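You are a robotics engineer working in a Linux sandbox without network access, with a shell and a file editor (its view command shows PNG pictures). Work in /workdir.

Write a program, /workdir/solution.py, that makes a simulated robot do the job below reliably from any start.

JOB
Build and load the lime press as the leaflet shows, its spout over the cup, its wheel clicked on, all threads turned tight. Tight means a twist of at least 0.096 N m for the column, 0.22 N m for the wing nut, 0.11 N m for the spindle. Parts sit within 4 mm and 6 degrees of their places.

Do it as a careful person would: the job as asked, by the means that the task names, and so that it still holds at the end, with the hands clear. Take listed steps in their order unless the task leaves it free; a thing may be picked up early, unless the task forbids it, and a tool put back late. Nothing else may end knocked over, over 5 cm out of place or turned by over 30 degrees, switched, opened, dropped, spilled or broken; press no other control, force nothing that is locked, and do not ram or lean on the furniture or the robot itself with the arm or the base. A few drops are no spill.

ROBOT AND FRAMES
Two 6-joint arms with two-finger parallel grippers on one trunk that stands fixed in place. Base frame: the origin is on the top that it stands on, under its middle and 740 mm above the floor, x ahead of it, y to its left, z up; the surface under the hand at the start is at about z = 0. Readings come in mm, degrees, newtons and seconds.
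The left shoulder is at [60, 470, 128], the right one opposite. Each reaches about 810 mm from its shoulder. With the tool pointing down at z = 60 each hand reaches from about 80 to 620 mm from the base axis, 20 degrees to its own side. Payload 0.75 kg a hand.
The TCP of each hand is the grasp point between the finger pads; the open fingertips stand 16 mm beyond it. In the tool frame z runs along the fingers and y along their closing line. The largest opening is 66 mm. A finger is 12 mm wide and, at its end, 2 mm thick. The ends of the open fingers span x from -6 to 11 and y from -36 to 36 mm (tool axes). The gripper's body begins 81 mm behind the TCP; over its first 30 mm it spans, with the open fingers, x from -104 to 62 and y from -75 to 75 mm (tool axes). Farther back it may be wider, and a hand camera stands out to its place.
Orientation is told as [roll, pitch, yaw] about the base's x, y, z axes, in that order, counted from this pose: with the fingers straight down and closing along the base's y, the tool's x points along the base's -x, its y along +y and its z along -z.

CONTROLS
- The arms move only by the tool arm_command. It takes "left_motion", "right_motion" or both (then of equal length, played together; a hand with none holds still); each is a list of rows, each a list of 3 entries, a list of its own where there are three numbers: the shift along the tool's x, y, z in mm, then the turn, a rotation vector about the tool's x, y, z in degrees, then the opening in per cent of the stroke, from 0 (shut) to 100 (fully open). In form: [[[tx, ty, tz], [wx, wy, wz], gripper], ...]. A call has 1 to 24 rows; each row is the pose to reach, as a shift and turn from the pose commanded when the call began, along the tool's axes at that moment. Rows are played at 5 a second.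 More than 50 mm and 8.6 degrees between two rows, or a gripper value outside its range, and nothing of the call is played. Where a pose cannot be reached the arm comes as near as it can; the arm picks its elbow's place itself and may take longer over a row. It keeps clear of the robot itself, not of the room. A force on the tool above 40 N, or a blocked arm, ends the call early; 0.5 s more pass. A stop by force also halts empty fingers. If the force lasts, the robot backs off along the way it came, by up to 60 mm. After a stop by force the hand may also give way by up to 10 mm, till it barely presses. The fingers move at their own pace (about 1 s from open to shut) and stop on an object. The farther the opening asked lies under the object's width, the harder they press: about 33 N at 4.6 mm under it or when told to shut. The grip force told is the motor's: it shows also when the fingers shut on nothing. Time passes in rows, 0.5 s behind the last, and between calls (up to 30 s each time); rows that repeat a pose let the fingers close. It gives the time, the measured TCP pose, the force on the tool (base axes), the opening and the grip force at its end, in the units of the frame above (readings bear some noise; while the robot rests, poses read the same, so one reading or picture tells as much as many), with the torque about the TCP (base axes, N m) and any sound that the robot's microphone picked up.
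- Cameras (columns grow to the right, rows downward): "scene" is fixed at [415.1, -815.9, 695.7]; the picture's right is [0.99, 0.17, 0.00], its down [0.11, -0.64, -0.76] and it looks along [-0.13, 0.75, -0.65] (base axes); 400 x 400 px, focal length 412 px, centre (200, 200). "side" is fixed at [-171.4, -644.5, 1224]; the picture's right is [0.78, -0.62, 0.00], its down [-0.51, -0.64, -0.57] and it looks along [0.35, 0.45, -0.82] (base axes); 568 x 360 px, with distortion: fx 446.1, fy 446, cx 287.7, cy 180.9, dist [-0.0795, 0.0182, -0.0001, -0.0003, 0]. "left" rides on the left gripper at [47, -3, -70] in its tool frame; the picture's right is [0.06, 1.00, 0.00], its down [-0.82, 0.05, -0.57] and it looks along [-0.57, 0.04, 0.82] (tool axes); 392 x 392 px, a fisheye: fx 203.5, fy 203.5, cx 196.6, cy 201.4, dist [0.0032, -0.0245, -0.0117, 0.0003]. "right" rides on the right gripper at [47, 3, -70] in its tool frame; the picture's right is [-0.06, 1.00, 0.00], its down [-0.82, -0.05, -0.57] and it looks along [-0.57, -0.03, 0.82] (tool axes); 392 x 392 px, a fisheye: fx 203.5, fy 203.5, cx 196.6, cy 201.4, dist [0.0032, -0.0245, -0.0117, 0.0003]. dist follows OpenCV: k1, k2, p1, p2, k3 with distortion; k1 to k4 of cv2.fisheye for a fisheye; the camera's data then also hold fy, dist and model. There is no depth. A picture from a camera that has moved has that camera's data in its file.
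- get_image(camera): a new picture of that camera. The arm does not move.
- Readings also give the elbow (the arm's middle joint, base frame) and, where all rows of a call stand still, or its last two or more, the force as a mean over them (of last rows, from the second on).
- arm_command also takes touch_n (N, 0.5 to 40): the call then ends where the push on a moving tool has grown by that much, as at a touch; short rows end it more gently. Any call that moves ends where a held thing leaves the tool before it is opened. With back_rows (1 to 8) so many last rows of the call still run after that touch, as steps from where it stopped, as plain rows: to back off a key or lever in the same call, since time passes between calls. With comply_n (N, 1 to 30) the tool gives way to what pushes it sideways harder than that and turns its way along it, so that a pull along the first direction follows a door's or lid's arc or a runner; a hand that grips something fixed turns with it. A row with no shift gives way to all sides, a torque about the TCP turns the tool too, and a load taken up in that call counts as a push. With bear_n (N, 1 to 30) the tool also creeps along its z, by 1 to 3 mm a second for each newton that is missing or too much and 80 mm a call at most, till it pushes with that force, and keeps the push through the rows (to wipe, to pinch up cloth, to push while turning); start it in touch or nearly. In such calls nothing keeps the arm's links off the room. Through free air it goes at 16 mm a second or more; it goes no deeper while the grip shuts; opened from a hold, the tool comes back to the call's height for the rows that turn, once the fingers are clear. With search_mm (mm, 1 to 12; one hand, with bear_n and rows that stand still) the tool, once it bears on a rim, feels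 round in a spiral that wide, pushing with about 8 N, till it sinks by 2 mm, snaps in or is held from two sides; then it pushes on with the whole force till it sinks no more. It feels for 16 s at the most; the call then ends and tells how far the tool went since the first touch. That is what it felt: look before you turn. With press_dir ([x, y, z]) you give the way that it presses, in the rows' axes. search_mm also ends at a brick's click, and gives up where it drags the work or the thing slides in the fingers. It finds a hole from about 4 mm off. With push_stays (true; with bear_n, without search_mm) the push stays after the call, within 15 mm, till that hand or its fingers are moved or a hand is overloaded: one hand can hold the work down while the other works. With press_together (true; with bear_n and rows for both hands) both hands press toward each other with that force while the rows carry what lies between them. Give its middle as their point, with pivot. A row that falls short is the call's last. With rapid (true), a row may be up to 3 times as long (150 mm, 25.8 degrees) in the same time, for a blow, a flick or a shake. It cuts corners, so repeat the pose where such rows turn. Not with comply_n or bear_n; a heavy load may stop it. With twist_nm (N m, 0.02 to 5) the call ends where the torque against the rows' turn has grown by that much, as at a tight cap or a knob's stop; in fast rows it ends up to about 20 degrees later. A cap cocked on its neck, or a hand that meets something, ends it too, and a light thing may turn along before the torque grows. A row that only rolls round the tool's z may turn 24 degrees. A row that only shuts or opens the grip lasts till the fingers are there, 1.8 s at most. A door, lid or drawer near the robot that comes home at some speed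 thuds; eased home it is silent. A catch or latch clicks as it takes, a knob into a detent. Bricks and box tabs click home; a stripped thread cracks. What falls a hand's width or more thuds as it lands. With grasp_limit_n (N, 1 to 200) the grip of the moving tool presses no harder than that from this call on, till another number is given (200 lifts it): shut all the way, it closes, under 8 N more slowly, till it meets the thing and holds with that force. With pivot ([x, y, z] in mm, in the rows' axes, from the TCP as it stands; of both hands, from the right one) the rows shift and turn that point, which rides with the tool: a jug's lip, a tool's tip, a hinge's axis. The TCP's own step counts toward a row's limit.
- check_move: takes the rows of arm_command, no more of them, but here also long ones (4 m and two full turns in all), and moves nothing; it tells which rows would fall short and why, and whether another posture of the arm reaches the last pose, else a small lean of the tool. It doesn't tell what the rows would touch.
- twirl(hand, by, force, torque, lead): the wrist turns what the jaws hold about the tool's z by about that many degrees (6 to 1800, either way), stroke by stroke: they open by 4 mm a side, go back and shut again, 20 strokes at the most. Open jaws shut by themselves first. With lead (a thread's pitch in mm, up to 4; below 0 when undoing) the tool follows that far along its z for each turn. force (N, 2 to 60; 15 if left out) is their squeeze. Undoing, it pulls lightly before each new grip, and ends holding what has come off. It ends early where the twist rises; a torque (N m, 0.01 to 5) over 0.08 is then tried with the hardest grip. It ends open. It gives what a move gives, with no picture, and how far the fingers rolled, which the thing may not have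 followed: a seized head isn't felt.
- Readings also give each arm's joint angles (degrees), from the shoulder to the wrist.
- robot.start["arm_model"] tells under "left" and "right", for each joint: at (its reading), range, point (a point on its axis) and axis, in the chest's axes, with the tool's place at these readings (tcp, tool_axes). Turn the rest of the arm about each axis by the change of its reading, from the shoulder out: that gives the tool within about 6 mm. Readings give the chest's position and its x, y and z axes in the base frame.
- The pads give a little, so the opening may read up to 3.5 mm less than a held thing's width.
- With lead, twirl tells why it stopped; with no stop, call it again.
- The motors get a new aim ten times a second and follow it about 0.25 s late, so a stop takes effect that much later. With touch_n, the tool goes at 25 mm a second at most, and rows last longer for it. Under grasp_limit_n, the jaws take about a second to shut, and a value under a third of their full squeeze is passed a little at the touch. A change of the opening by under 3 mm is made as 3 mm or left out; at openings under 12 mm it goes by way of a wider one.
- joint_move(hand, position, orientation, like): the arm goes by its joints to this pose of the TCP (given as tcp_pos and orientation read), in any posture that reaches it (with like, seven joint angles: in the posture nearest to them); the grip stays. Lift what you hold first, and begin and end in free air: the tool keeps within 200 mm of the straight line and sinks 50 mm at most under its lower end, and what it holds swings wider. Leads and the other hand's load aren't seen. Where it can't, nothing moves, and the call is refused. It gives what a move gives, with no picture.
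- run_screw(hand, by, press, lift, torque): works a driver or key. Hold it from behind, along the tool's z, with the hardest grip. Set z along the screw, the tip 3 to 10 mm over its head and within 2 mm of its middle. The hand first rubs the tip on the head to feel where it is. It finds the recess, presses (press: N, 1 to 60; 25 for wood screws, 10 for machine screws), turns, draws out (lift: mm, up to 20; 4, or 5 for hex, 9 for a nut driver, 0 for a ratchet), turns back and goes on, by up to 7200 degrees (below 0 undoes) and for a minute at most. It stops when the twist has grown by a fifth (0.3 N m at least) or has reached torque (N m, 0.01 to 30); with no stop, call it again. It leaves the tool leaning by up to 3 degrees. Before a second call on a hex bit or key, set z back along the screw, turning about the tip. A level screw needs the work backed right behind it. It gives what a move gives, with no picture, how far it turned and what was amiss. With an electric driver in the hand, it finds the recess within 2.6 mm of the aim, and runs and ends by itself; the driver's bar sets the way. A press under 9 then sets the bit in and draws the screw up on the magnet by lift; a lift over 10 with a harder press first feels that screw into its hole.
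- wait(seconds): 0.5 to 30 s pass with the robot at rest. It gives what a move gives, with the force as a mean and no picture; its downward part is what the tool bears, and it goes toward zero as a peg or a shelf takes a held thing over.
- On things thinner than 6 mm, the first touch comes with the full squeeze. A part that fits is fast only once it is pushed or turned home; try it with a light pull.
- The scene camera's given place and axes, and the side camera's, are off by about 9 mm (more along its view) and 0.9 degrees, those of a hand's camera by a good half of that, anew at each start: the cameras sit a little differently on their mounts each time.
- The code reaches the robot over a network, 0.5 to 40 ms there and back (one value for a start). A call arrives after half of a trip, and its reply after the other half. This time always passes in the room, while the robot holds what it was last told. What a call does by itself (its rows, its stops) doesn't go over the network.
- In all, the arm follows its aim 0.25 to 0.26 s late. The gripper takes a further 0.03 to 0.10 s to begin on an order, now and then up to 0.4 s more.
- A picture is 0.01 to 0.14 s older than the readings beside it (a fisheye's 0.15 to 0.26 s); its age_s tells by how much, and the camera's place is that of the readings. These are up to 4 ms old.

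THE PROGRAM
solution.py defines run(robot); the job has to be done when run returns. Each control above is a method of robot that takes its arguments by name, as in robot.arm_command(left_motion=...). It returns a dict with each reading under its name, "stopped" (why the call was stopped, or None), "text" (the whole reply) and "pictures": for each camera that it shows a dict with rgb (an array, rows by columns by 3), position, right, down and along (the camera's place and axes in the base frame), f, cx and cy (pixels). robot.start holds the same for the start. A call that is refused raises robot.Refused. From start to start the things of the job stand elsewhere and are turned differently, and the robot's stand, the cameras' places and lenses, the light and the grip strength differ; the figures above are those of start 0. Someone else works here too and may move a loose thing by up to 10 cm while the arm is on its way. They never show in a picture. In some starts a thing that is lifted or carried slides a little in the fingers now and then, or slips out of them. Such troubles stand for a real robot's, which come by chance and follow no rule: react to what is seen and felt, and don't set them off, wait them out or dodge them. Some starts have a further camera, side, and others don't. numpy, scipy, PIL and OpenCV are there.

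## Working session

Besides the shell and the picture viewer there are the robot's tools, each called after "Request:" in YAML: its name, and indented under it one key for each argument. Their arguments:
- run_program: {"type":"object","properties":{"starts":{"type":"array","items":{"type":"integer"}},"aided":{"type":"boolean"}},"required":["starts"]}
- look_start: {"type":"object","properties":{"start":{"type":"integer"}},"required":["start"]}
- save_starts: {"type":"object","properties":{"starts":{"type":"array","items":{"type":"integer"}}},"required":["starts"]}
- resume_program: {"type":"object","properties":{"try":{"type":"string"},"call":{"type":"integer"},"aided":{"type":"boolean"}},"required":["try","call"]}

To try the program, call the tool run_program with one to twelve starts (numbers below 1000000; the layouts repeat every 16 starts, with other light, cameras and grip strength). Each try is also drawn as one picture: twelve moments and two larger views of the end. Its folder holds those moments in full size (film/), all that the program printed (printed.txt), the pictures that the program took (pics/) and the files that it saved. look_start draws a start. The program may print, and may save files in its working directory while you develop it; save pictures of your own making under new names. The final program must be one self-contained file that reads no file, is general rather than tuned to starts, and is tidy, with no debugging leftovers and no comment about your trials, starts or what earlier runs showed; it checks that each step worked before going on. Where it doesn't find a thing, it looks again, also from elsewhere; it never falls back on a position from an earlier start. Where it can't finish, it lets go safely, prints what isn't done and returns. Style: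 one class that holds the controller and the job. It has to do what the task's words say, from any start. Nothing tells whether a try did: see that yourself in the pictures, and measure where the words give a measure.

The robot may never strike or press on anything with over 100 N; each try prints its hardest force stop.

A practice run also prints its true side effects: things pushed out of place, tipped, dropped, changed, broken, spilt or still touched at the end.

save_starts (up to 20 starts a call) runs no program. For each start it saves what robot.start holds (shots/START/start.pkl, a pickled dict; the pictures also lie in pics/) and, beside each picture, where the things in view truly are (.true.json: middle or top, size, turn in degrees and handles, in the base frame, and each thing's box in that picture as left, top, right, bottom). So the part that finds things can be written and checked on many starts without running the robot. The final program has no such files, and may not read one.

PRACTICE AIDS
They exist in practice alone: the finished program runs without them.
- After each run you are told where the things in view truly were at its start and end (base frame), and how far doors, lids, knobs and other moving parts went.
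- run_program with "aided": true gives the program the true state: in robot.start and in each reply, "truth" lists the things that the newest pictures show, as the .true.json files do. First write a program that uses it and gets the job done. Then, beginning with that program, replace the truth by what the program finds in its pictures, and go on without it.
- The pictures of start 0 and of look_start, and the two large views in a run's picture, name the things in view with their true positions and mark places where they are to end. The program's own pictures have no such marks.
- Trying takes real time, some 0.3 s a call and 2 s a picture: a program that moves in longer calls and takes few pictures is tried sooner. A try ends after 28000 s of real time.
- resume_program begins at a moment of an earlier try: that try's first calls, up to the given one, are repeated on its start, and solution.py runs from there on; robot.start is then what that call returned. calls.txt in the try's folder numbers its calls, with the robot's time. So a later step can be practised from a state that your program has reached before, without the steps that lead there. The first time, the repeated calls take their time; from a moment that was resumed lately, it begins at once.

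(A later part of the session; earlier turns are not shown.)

```bash
cd /workdir; cat src/a_geom.py src/b_vision.py src/c_parts.py
```

```text
"""Builds and loads the lime press with two arms, guided by the hand cameras."""
import contextlib
import itertools
from types import SimpleNamespace as Data

import cv2
import numpy as np
from scipy.spatial import ConvexHull

HANDS = ("left", "right")
OPEN = 66.0
DEBUG = True
X, Y, Z = np.eye(3)


# ---------------------------------------------------------------- poses (4 x 4, mm, degrees)

def unit(v):
    v = np.asarray(v, float)
    return v / (np.linalg.norm(v, axis=-1, keepdims=True) + 1e-12)


def norm(v):
    return float(np.linalg.norm(v))


def turn(vector):
    return cv2.Rodrigues(np.radians(np.asarray(vector, float)))[0]


def turn_vector(rotation):
    return np.degrees(cv2.Rodrigues(np.ascontiguousarray(rotation))[0].ravel())


def turn_onto(a, b):
    """The shortest turn that takes direction a to direction b."""
    axis = np.cross(a, b)
    return turn(unit(axis) * np.degrees(np.arctan2(norm(axis), np.dot(a, b))))


def angle(a, b):
    return float(np.degrees(np.arctan2(norm(np.cross(a, b)), np.dot(a, b))))


def heading(v):
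    return float(np.degrees(np.arctan2(v[1], v[0])))


def wrap(degrees, period=360):
    return (degrees + period / 2) % period - period / 2


def pose(position=(0, 0, 0), rotation=np.eye(3)):
    result = np.eye(4)
    result[:3, :3], result[:3, 3] = rotation, position
    return result


def inverse(frame):
    return pose(-frame[:3, :3].T @ frame[:3, 3], frame[:3, :3].T)


def place(frame, points):
    return np.asarray(points, float) @ frame[:3, :3].T + frame[:3, 3]


def moved(frame, shift):
    return pose(frame[:3, 3] + shift, frame[:3, :3])


def nudged(frame, step):
    """The frame shifted by step[:3] and turned about its origin by step[3:], in outer axes."""
    return pose(frame[:3, 3] + step[:3], turn(step[3:]) @ frame[:3, :3])


def difference(frame, other):
    """The step that nudges other onto frame."""
    return np.r_[frame[:3, 3] - other[:3, 3], turn_vector(frame[:3, :3] @ other[:3, :3].T)]


def swung(frame, centre, vector):
    rotation = turn(vector)
    return pose(centre + rotation @ (frame[:3, 3] - centre), rotation @ frame[:3, :3])


DOWN = np.diag([-1.0, 1.0, -1.0])


def tool_axes(yaw, lean=0.0):
    """Fingers down and closing level; a positive lean points them forward, away from the camera."""
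    return turn(Z * yaw) @ turn(-Y * lean) @ DOWN


# ---------------------------------------------------------------- the arms

UPPER_ARM, FOREARM, HAND_LENGTH = np.array([60.0, 0.0, 300.0]), 300.3, 199.8
WRIST_TO_TOOL = np.array([[0.0, 0.0, 1.0], [0.0, 1.0, 0.0], [-1.0, 0.0, 0.0]])
JOINT_PLAY = np.array([0.27, 0.55, 0.52, 0.2, 0.22, 0.36])
JOINT_LIMITS = np.array([[-170, -98, 24, -120, 18, -168], [170, 66, 172, 120, 121, 168]])


def arm_frames(shoulder, q):
    """Elbow, wrist, joint axes and tool pose for six joint angles (counted as on the right arm)."""
    waist = turn(Z * q[0])
    upper = waist @ turn(Y * q[1])
    fore = upper @ turn(Y * (q[2] - 90))
    rolled = fore @ turn(X * q[3])
    hand = rolled @ turn(Y * q[4])
    elbow = shoulder + upper @ UPPER_ARM
    wrist = elbow + fore[:, 0] * FOREARM
    axes = np.array([Z, waist[:, 1], waist[:, 1], fore[:, 0], rolled[:, 1], hand[:, 0]])
    return elbow, wrist, axes, pose(wrist + hand[:, 0] * HAND_LENGTH, hand @ turn(X * q[5]) @ WRIST_TO_TOOL)


def forward(shoulder, q):
    return arm_frames(shoulder, q)[3]


def joints_for(shoulder, tool):
    """Joint angles for a tool pose; beyond the reach the arm comes out straight."""
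    wrist = tool[:3, 3] - HAND_LENGTH * tool[:3, 2] - shoulder
    upper, bend = norm(UPPER_ARM), np.degrees(np.arctan2(UPPER_ARM[0], UPPER_ARM[2]))
    span = np.clip(norm(wrist), 20, upper + FOREARM - 1e-6)
    at_shoulder = np.degrees(np.arccos((upper ** 2 + span ** 2 - FOREARM ** 2) / (2 * upper * span)))
    at_elbow = np.degrees(np.arccos((upper ** 2 + FOREARM ** 2 - span ** 2) / (2 * upper * FOREARM)))
    q = [heading(wrist), angle(wrist, Z) - at_shoulder - bend, 180 - at_elbow + bend]
    m = (turn(Z * q[0]) @ turn(Y * (q[1] + q[2] - 90))).T @ tool[:3, :3] @ WRIST_TO_TOOL.T
    hand = [np.arctan2(m[1, 0], -m[2, 0]), np.arccos(np.clip(m[0, 0], -1, 1)), np.arctan2(m[0, 1], m[0, 2])]
    return np.r_[q, np.degrees(hand)]


def reach_to_spare(shoulder, tool):
    """How far a pose is from the end of the arm's reach (mm) or of a joint's range (degrees)."""
    q = joints_for(shoulder, tool)
    stretch = 603 - norm(tool[:3, 3] - HAND_LENGTH * tool[:3, 2] - shoulder)
    return min(stretch, np.delete(q - JOINT_LIMITS[0], 2).min(), (JOINT_LIMITS[1] - q).min())


def sag(shoulder, q):
    """How far the command has to lead each joint to carry the arm's own weight."""
    elbow, wrist, axes, tool = arm_frames(shoulder, q)
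    hand = place(tool, [-10, 0, -110])

    def lever(joint, pivot, mass):
        return axes[joint] @ np.cross(mass - pivot, -Z) / 300

    return -np.array([0, 0.2 * lever(1, shoulder, elbow) + 0.42 * lever(1, shoulder, hand),
                      0.52 * lever(2, elbow, hand), lever(3, wrist, hand), 0.75 * lever(4, wrist, hand), 0])


# ---------------------------------------------------------------- solids and their outlines

def circle(radius, z, centre=(0, 0), count=40):
    a = np.linspace(0, 2 * np.pi, count, endpoint=False)
    return np.c_[centre[0] + radius * np.cos(a), centre[1] + radius * np.sin(a), np.full(count, float(z))]


def solid(*corners):
    corners = np.vstack(corners).astype(float)
    faces = np.unique(np.round(ConvexHull(corners).equations, 5), axis=0)
    return Data(corners=corners, centre=corners.mean(0), faces=faces, low=corners.min(0), high=corners.max(0),
                hollow=None)


def cylinder(radius, low, high, centre=(0, 0)):
    count = 40 if radius > 12 else 24
    radius *= 1 + 3.3 / count ** 2
    return solid(circle(radius, low, centre, count), circle(radius, high, centre, count))


def box(xs, ys, zs):
    return solid(list(itertools.product(xs, ys, zs)))


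def hull(corners, eye):
    """Those corners that make the outline of a convex solid, in order."""
    rays = unit(corners - eye)
    mean = unit(rays.mean(0))
    for _ in range(20):
        worst = np.argmin(rays @ mean)
        if rays[worst] @ mean > 0.05:
            break
        mean = unit(mean + 0.2 * rays[worst])
    local = rays @ turn_onto(Z, mean + 1e-6 * X)
    flat = local[:, :2] / np.maximum(local[:, 2:], 0.01)
    return corners[cv2.convexHull(flat.astype(np.float32), returnPoints=False).ravel()]


def line_edges(chain, inside, eye, closed=True, spacing=0.011):
    """Samples along a chain of points, each as (point, point further on, point on the inner side)."""
    chain = np.vstack([chain, chain[:1]]) if closed else np.asarray(chain, float)
    run = np.r_[0, np.cumsum(np.linalg.norm(np.diff(unit(chain - eye), axis=0), axis=1) + 1e-9)]
    count = max(3, int(run[-1] / spacing))
    at = (np.arange(count) + 0.5) * run[-1] / count
    piece = np.searchsorted(run, at) - 1
    along = chain[piece + 1] - chain[piece]
    points = chain[piece] + along * ((at - run[piece]) / (run[piece + 1] - run[piece]))[:, None]
    return np.stack([points, points + 0.3 * unit(along), points + 0.3 * unit(inside - points)], 1)


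def hidden(points, eye, body):
    """Whether the solid lies between the eye and each point."""
    start = body.faces[:, :3] @ eye + body.faces[:, 3] + 0.15
    slope = (points - eye) @ body.faces[:, :3].T
    cross = -start / np.where(np.abs(slope) < 1e-9, 1e-9, slope)
    enter = np.where(slope < 0, cross, 0).max(1)
    leave = np.where(slope >= 0, cross, 1).min(1)
    return enter < leave


def gleam(form, eye, up, spacing=0.011):
    """The edges of the bands in which a round steel shape mirrors what is above it, and so looks grey."""
    pieces = []
    for body in form.solids:
        normal, ray = unit(body.corners * [1, 1, 0]), unit(body.corners - eye)
        facing = (ray * normal).sum(1, keepdims=True)
        lit = body.corners[(facing[:, 0] < 0.1) & ((ray - 2 * facing * normal) @ up > -0.1)]
        lit = lit if len(lit) > 3 else body.corners
        edges = line_edges(hull(lit, eye), lit.mean(0), eye, spacing=spacing)
        for other in form.solids:
            if other is not body:
                edges = edges[~hidden(edges[:, 0], eye, other)]
        pieces.append(edges)
    return np.vstack(pieces)


def outline(form, eye, spacing=0.011):
    """The visible edges of a shape: the outlines of its solids, its upper rims and the floor of its hollow."""
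    pieces = []
    for body in form.solids:
        edges = line_edges(hull(body.corners, eye), body.centre, eye, spacing=spacing)
        for other in form.solids:
            if other is not body:
                edges = edges[~hidden(edges[:, 0], eye, other)]
        pieces.append(edges)
    for rim in form.rims:
        if eye[2] - rim[0, 2] > 0.15 * norm(eye - rim.mean(0)):
            edges = line_edges(rim, rim.mean(0), eye, spacing=spacing)
            for body in form.solids:
                edges = edges[~hidden(edges[:, 0] + Z * 0.1, eye, body)]
            on_outline = np.linalg.norm(edges[:, None, 0] - np.vstack(pieces)[:, 0], axis=2).min(1, initial=99.0)
            pieces.append(edges[on_outline > 0.55 * spacing * norm(eye - rim.mean(0))])
    if form.hollow and eye[2] > form.hollow[2] + 10:
        radius, floor, top = form.hollow
        edges = line_edges(circle(radius, floor), Z * floor, eye, spacing=spacing)
        at_top = edges[:, 0] + (eye - edges[:, 0]) * (top - floor) / (eye[2] - floor)
        pieces.append(edges[np.hypot(*at_top[:, :2].T) < radius - 1.5])
    return np.vstack(pieces)


# ---------------------------------------------------------------- pictures

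def to_pixels(lens, points):
    """Pixels of points given in the axes of a fisheye camera."""
    off_axis = np.hypot(points[..., 0], points[..., 1]) + 1e-9
    theta = np.minimum(np.arctan2(off_axis, points[..., 2]), 1.35)
    k, t = lens.dist, theta * theta
    scale = lens.f * theta * (1 + t * (k[0] + t * (k[1] + t * (k[2] + t * k[3])))) / off_axis
    return points[..., :2] * scale[..., None] + lens.centre


def pixel_rays(lens, pixels):
    flat = (np.asarray(pixels, float) - lens.centre) / lens.f
    radius = np.linalg.norm(flat, axis=-1, keepdims=True) + 1e-9
    k, grid = lens.dist, np.linspace(0, 1.35, 200)
    t = grid * grid
    theta = np.interp(radius, grid * (1 + t * (k[0] + t * (k[1] + t * (k[2] + t * k[3])))), grid)
    return np.concatenate([flat / radius * np.sin(theta), np.cos(theta)], -1)


def project(view, points):
    return to_pixels(view.lens, (points - view.camera[:3, 3]) @ view.camera[:3, :3])


def sample(image, pixels, outside=0):
    flat = np.ascontiguousarray(pixels.reshape(-1, 2), np.float32)
    padded = np.zeros((-(-len(flat) // 1024) * 1024 or 1024, 2), np.float32)
    padded[:len(flat)] = flat
    values = cv2.remap(image, padded.reshape(-1, 1024, 2), None, cv2.INTER_LINEAR, borderValue=outside)
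    return values.reshape(-1, *image.shape[2:])[:len(flat)].reshape(*pixels.shape[:-1], *image.shape[2:])


def paint(mask, lens, seen_at, solids):
    """Marks where solids appear, given their frame in the camera's axes."""
    for body in solids:
        corners = place(seen_at, body.corners)
        if corners[:, 2].max() > 5:
            rim = line_edges(hull(corners, np.zeros(3)), corners.mean(0), np.zeros(3), spacing=0.03)[:, 0]
            cv2.fillPoly(mask, [np.round(to_pixels(lens, rim) * 8).astype(np.int32)], 1, shift=3)
    return mask


def grown(mask, pixels):
    return cv2.dilate(mask, cv2.getStructuringElement(cv2.MORPH_ELLIPSE, (2 * pixels + 1,) * 2))


def edge_hits(lens, image, blocked, edges, reach):
    """Looks across each edge sample for the picture's edge: place, outward normal and weight.

    In an image of one channel only a fall from the inside outward counts.
    """
    pixels = to_pixels(lens, edges)
    at, along = pixels[:, 0], unit(pixels[:, 1] - pixels[:, 0])
    normal = along[:, ::-1] * [1, -1]
    normal *= np.where(((pixels[:, 2] - at) * normal).sum(1) > 0, -1, 1)[:, None]
    steps = np.arange(-np.ceil(2 * reach) - 2, np.ceil(2 * reach) + 2.1) / 2
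    line = at[:, None] + steps[:, None] * normal[:, None]
    profile = sum(sample(image, line + side * along[:, None]) for side in (-1, 0, 1)) / 3
    fall = profile[:, :-2] - profile[:, 2:]
    fall = np.linalg.norm(fall, axis=2) if fall.ndim == 3 else fall
    steps, rows = steps[1:-1], np.arange(len(at))
    peak = (fall[:, 1:-1] >= fall[:, :-2]) & (fall[:, 1:-1] >= fall[:, 2:])
    best = np.argmax(fall[:, 1:-1] * peak * np.exp(-0.7 * (steps[1:-1] / reach) ** 2), 1) + 1
    left, top, right = fall[rows, best - 1], fall[rows, best], fall[rows, best + 1]
    offset = steps[best] + 0.25 * np.clip((right - left) / (2 * top - left - right + 1e-6), -2, 2)
    found = at + normal * offset[:, None]
    seen = (sample(blocked, at, 1) == 0)
    weight = np.clip(top - 0.3, 0, 1) * peak[rows, best - 1] * seen * (sample(blocked, found, 1) == 0)
    return found, normal, weight, seen


def fit(sights, frames_of, information, reaches, start=None):
    """Finds the parameters that lay model edges on picture edges, under a prior around zero.

    Each sight has lens, image, blocked and edges(eye); frames_of(x) gives the model's frame in
    the camera's axes for each of them.
    """
    x = np.zeros(len(information)) if start is None else start.copy()
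    posterior, support, count = information, 0.0, 0
    for reach in reaches:
        frames = frames_of(x)
        shifted = [frames_of(x + 0.01 * axis) for axis in np.eye(len(x))]
        slopes, gaps, weights, seen = [], [], [], []
        for index, (sight, frame) in enumerate(zip(sights, frames)):
            edges = sight.edges(inverse(frame)[:3, 3])
            found, normal, weight, shown = edge_hits(sight.lens, sight.image, sight.blocked, place(frame, edges), reach)
            points = np.array([place(each[index], edges[:, 0]) for each in [frames] + shifted])
            gap = ((to_pixels(sight.lens, points) - found) * normal).sum(2)
            slopes.append((gap[1:] - gap[0]).T * 100)
            gaps.append(gap[0]), weights.append(weight), seen.append(shown)
        slope, gap, weight, seen = np.vstack(slopes), np.hstack(gaps), np.hstack(weights), np.hstack(seen)
        step, noise = np.zeros(len(x)), max(0.9, reach / 2.5)
        for scale in np.geomspace(reach, max(0.45, reach / 6), 6):
            trust = weight / (1 + ((gap + slope @ step) / scale) ** 2) ** 1.5 / noise ** 2
            posterior = information + slope.T @ (slope * trust[:, None])
            step = -np.linalg.solve(posterior, slope.T @ (gap * trust) + information @ x)
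        x = x + step
        count = int(seen.sum())
        support = float((np.minimum(2 * weight, 1) * (np.abs(gap + slope @ step) < 0.8)).sum() / max(count, 1))
    return Data(x=x, information=posterior, support=support, count=count)


def colour_image(rgb):
    return 6 * np.log(cv2.GaussianBlur(rgb.astype(np.float32), (0, 0), 0.7) + 40)


def edge_field(image):
    """Strength and direction of the edges in an image, the direction as a doubled angle."""
    across, down = (cv2.Sobel(image, -1, *order, scale=0.125) for order in ((1, 0), (0, 1)))
    field = np.dstack([(across ** 2 - down ** 2).sum(2), (2 * across * down).sum(2)])
    strength = np.linalg.norm(field, axis=2, keepdims=True) + 1e-6
    return cv2.GaussianBlur(field / strength * np.clip(np.sqrt(strength) - 0.15, 0, 0.8), (0, 0), 0.8)


def red_image(rgb):
    r, g, b = cv2.split(cv2.GaussianBlur(rgb.astype(np.float32), (0, 0), 0.7))
    return 9 * (r - 2 * g + b) / (cv2.GaussianBlur(r, (0, 0), 4) + 80)


def grey_image(rgb):
    red, _, blue = cv2.split(np.log(cv2.GaussianBlur(rgb.astype(np.float32), (0, 0), 0.8) + 10))
    return 8 * (blue - red)


def slope_field(image):
    """The direction in which an image of one channel rises, shortened where it barely does."""
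    image = cv2.GaussianBlur(image, (0, 0), 1.0)
    field = np.dstack([cv2.Sobel(image, -1, *order, scale=0.125) for order in ((1, 0), (0, 1))])
    return field / np.maximum(np.linalg.norm(field, axis=2, keepdims=True), 0.3)


def dark_image(rgb):
    return -colour_image(rgb.max(2))


FINGER_OUTLINE = np.array([[21, 25.7, -45.8], [8.85, 0.2, 14.2], [-1, 0.1, 14.2], [-23.7, 6.1, -49.8]])


def finger_edges(width):
    pieces = []
    for side in (-1, 1):
        corners = (FINGER_OUTLINE + Y * width / 2) * [1, side, 1]
        inside = np.array([4, side * (width / 2 + 3), -8])
        for first, low, high, count in ((0, 0.25, 0.95, 12), (1, 0.15, 0.85, 4), (2, 0.04, 0.7, 12)):
            along = corners[first + 1] - corners[first]
            points = corners[first] + np.linspace(low, high, count)[:, None] * along
            pieces.append(np.stack([points, points + 0.3 * unit(along), points + 0.3 * unit(inside - points)], 1))
    return np.vstack(pieces)


def gripper_mask(lens, mount, width, size):
    """Where the gripper itself, or the rim of the lens, fills a hand camera's picture."""
    mask = np.ones(size, np.uint8)
    cv2.circle(mask, tuple(np.round(lens.centre).astype(int).tolist()), int(1.1 * lens.f), 0, -1)
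    mask[int(lens.centre[1] + 0.58 * lens.f):] = 1
    mask[:2] = mask[:, :2] = mask[:, -2:] = 1
    for side in (-1, 1):
        corners = (FINGER_OUTLINE + Y * width / 2) * [1, side, 1]
        rim = np.vstack([np.linspace(a, b, 8) for a, b in zip(corners, corners[1:])])
        rim = to_pixels(lens, place(inverse(mount), rim))
        far = lens.centre[0] + side * size[1]
        rim = np.vstack([[[far, rim[2, 1] - 12], rim[2] + [side * 25, -8]], rim[2:], [[far, size[0] * 2]]])
        cv2.fillPoly(mask, [np.round(rim).astype(np.int32)], 1)
    return mask


# ---------------------------------------------------------------- the parts (origin under the middle)

def shape(*solids, rims=(), hollow=None, cue=None, mark=None, period=0, lies=None, rests=()):
    """hollow: radius, floor and top of a well. cue: the material that shows on the solid mark (or on all).

    period: the turn about z after which it looks the same, 0 if round. lies: its tilt when on its side.
    rests: for bright steel, the tilts and heights of its middle at which it can lie on the table and the boards.
    """
    height, solids[0].hollow = max(body.high[2] for body in solids), hollow
    return Data(solids=solids, rims=rims, hollow=hollow, cue=cue, marks=[mark] if mark else solids, period=period,
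                lies=lies, rests=rests, height=height, middle=Z * height / 2)


def wing(side):
    rim = ((7.5, 1), (13.3, 3.2), (19.5, 11.5), (18.6, 17.8), (15.2, 20.6), (10.5, 18), (7.3, 10))
    return solid([[side * x, y, z] for x, z in rim for y in (-1.6, 1.6)])


PLATE_TOP, RING_AT, PRESS_AT, STUD_SPAN, STUD_TOP = 18.0, -45.1, 22.9, 70.0, 34.0
PEDESTAL = cylinder(30, PLATE_TOP, 60, (PRESS_AT, 0))
STUDS = [cylinder(3.7, PLATE_TOP, STUD_TOP, (PRESS_AT, side * STUD_SPAN)) for side in (1, -1)]
PLATE = box((-76.6, 76.6), (-99.1, 99.1), (10.6, PLATE_TOP))
BASE = shape(box((-78, 78), (-100, 100), (0, PLATE_TOP)), PEDESTAL, cylinder(27, PLATE_TOP, 25, (RING_AT, 0)), *STUDS)
LEAFLET = shape(solid([[x, y, z] for x, z in ((182, 0), (332, 260), (420, 0), (420, 260)) for y in (-232, 228)]))
BLOCK_HOLE = np.array([101.0, -60.0, 41.0])
BLOCK = shape(box((-19.4, 19.4), (-19.4, 19.4), (-31, 0)),
              rims=[circle(6.3, 0), circle(27.4, 0, count=4) @ turn(Z * 45)])
TRAY = shape(box((-135, 135), (-120, 120), (0, 10)), solid(BLOCK.solids[0].corners + BLOCK_HOLE),
             *(box((8, 52), (y - 4, y + 4), (10, 22)) for y in (-45, 45)),
             *(cylinder(4, 10, 25, (x, 88)) for x in (-95, -35)), cue="tray")
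TABLE = box((-900, 900), (-900, 900), (-50, 0))
COLUMN_PLACES = np.array([[100.0, 85.0, 10.0], [100.0, 25.0, 10.0]])
BOARD = shape(box((-135, 135), (-120, 120), (0, 10)), cue="white")

SHAPES = {
    "cup": shape(cylinder(21.9, 0, 36), rims=[circle(21.9, 36), circle(18.9, 36)], cue="blue", mark=cylinder(21, 20, 36)),
    "pan": shape(cylinder(41.9, 8.3, 27), cylinder(33, 0, 8.3), box((38, 59.5), (-6.2, 6.2), (11, 18.6)),
                 rims=[circle(41.5, 27)], hollow=(41.1, 11.2, 27), cue="grey", period=360),
    "disc": shape(cylinder(25.3, 1.5, 8), rims=[circle(4.6, 8)], cue="black"),
    "basket": shape(cylinder(29.2, 0, 62), rims=[circle(28.8, 62)], hollow=(27.6, 0, 62), cue="grey",
                    mark=cylinder(29, 45, 62)),
    "lime": shape(cylinder(22.6, 0, 12), rims=[circle(20.7, 12)], cue="green"),
    "plunger": shape(cylinder(25.3, 0.5, 10), cylinder(8.7, 10, 56), rims=[circle(8.7, 56)], cue="wood",
                     mark=cylinder(25, 6, 14)),
    "column": shape(cylinder(9.6, 0, 138.5), cylinder(3.9, 138.5, 167), rims=[circle(9.6, 138.5)], cue="steel",
                    mark=cylinder(9.6, 136, 144), lies=90, rests=((90, 9.6), (90, 19.6), (85, 15), (95, 15))),
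    "crossbar": shape(box((-88, 88), (-15, 15), (0, 12)), cylinder(11.9, 12, 18), cue="red", period=180,
                      rims=[circle(6.7, 18), *(circle(4.4, 12, (x, 0)) for x in (-STUD_SPAN, STUD_SPAN))]),
    "washer": shape(cylinder(11, 0, 3), rims=[circle(4.85, 3)], cue="steel"),
    "nut": shape(cylinder(7.8, 0, 9.6), wing(1), wing(-1), cue="brass", period=180, lies=90),
    "spindle": shape(cylinder(5.8, 0, 50), cylinder(14, 50, 66), cylinder(5.6, 66, 78), cue="steel", lies=81,
                     rests=((81, 12), (81, 22), (69, 19), (93.5, 15.3))),
    "wheel": shape(solid(circle(28, 0), circle(28, 17), circle(26.3, 20), circle(22, 22)), cue="black"),
}


PAD = np.array([3.0, 0.0, 16.5])
ANY_SPIN, LEANS, STEEP_LEANS = range(0, 360, 15), (0, 10, -10, 20, -20, 30, -30, 38, 46), (48, 56, 64, 75, 90, -48, -56, -64)


def grips(point, width, depth, squeeze=200, spins=ANY_SPIN, leans=LEANS, gap=16, cost=0, side=0, low=False):
    """Tool poses in a part's axes that hold it at a point, with the fingertips reaching depth beyond it.

    With a side of 90 or -90 the fingers close along the part's own axis. A low grip needs the tips on the floor.
    """
    return [Data(tool=pose(point - axes @ (PAD - Z * depth), axes), point=point, lean=lean, width=width, squeeze=squeeze,
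                 depth=depth, low=low, opening=min(OPEN, width + gap), cost=cost + 0.25 * abs(lean))
            for spin in spins for lean in leans for axes in [turn(X * side) @ tool_axes(spin, lean)]]


GRIPS = {
    "cup": grips(Z * 27, 43.8, 11, squeeze=9),
    "pan": [grip for at in range(50, 320, 20)
            for grip in grips(turn(Z * at) @ [41.2, 0, 22], 1.6, 6, spins=(at + 90, at - 90), leans=LEANS[:7], gap=20)],
    "disc": grips(Z * 5.5, 50.6, 4, gap=12, leans=LEANS[:8]),
    "basket": grips(Z * 50, 58.4, 11, squeeze=20),
    "lime": grips(Z * 9, 45.2, 4, squeeze=5, leans=LEANS[:8]),
    "plunger": grips(Z * 49, 17.4, 8),
    "column": grips(Z * 126, 19.2, 13, leans=LEANS + STEEP_LEANS[:5]),
    "crossbar": grips(Z * 6.5, 30, 6, spins=(0, 180)),
    "washer": grips(Z * 1.5, 22, 3.5, low=True),
    "nut": (grips(Z * 5.5, 15.6, 4, spins=(0, 180))
            + grips(Z * 13, 39, 4.5, spins=(90, 270), leans=LEANS + STEEP_LEANS + (-75, -90), gap=12)
            + grips(Z * 13.5, 38, 9.5, spins=(75, 105, 255, 285), leans=STEEP_LEANS + (-75, -90), gap=12, cost=8, low=True)
            + [grip for side in (90, -90) for depth in (4.5, -1)
               for grip in grips(Z * 4.8, 9.6, depth, spins=(0, 180), leans=range(-45, 46, 15), gap=12, cost=10 - 2 * depth, side=side)]),
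    "spindle": grips(Z * 58, 28, 8, leans=LEANS + STEEP_LEANS) + grips(Z * 38, 11.6, 4, leans=(64, 75, 90), gap=12, cost=40),
    "wheel": grips(Z * 12, 56, 8),
}


def base_edges(eye):
    """The edges at which the base's red falls off: round the plate, at the ring and at the studs."""
    plate = line_edges(hull(PLATE.corners, eye), PLATE.centre, eye, spacing=0.018)
    pieces = [plate[(np.abs(plate[:, 0, 0]) < 68) | (np.abs(plate[:, 0, 1]) < 90)]]
    out = circle(1, 0)
    along, near = np.cross(Z, out), out @ (eye - X * RING_AT) > 25
    for radius, side in ((24.0, -1), (26.7, 1)):
        points = X * RING_AT + out * radius + Z * (PLATE_TOP + 7.3 * (near == (side < 0)))[:, None]
        pieces.append(np.stack([points, points + 0.3 * along, points + 0.3 * side * out], 1))
    for stud in STUDS:
        edges = line_edges(hull(stud.corners, eye), stud.centre, eye)
        pieces.append(np.stack([edges[:, 0], edges[:, 1], 2 * edges[:, 0] - edges[:, 2]], 1))
    edges = np.vstack(pieces)
    return edges[~hidden(edges[:, 0], eye, PEDESTAL)]


# ---------------------------------------------------------------- room that the hand needs

def lattice(xs, ys, zs, spacing=16):
    axes = [np.linspace(low, high, int((high - low) / spacing) + 2) for low, high in (xs, ys, zs)]
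    points = np.array(list(itertools.product(*axes)))
    return points[((points == points.min(0)) | (points == points.max(0))).any(1)]


HAND_POINTS = np.vstack([lattice((-42, 24), (-76, 76), (-110, -76)), lattice((-104, -42), (-24, 24), (-145, -84)),
                         lattice((30, 62), (-12, 12), (-96, -70)), lattice((-30, 30), (-30, 30), (-200, -125), 25)])
FINGER_POINTS = np.vstack([lattice((back, front), (0, thick), (z, z + 0.01), 10)[::2] for z, back, front, thick in (
    (16.5, -1, 9, 2), (8, -4, 10, 4), (0, -7, 11, 7), (-12, -14, 12, 11), (-25, -22, 14, 14), (-40, -31, 17, 17),
    (-56, -40, 20, 19))])


def finger_points(width):
    right = FINGER_POINTS + Y * width / 2
    return np.vstack([right, right * [1, -1, 1]])


def surface_points(solids):
    points = []
    for body in solids:
        corners = body.corners[::max(1, len(body.corners) // 20)]
        for edge in ConvexHull(corners).simplices[:, :2]:
            a, b = corners[edge]
            points.append(np.linspace(a, b, int(norm(a - b) / 14) + 2))
    return np.unique(np.round(np.vstack(points), 1), axis=0)


def distance_to(obstacles, points):
    """The least distance of the points from any of these (frame, solids), at most 60 mm."""
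    least = 60.0
    for frame, solids in obstacles:
        local = (points - frame[:3, 3]) @ frame[:3, :3]
        for body in solids:
            near = local[((local > body.low - least) & (local < body.high + least)).all(1)]
            if len(near):
                gaps = (near @ body.faces[:, :3].T + body.faces[:, 3]).max(1)
                if body.hollow:
                    radius, floor, _ = body.hollow
                    gaps = np.maximum(gaps, np.minimum(radius - np.hypot(*near[:, :2].T), near[:, 2] - floor))
                least = min(least, gaps.min())
            if least < 0:
                return least
    return least


def distance_to_link(points, a, b):
    along = np.clip((points - a) @ (b - a) / norm(b - a) ** 2, 0, 1)
    return np.linalg.norm(points - a - along[:, None] * (b - a), axis=1).min()


def site(on, position, entry, step=2.0, release=0.0, yaw=0, sink=3.0, push=9.0):
    """A seat on a part (or on the base), entered at the height entry; the hand lets go at the height release.

    The hand aims up to push past the entry. The load is in when it has sunk by sink; else it is tried a step aside.
    """
    return Data(on=on, at=pose(position, turn(Z * yaw)), entry=entry, step=step, release=release, sink=sink, push=push)


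# How a threaded part is held (height on it, depth of the fingertips, width, opening, squeeze), its thread
# (pitch, most strokes), the rise of torque that tells its end and the torque, over the wrist's friction, that is tight.
THREADS = {
    "column": Data(height=126, depth=13, width=19.2, opening=31, squeeze=16, pitch=1.25, strokes=16, notice=0.06, tight=0.12),
    "nut": Data(height=6, depth=3, width=15.6, opening=50, squeeze=200, pitch=1.25, strokes=22, notice=0.07, tight=0.31),
    "spindle": Data(height=58, depth=7, width=28, opening=40, squeeze=14, pitch=5, strokes=18, notice=0.08, tight=0.19),
}
```

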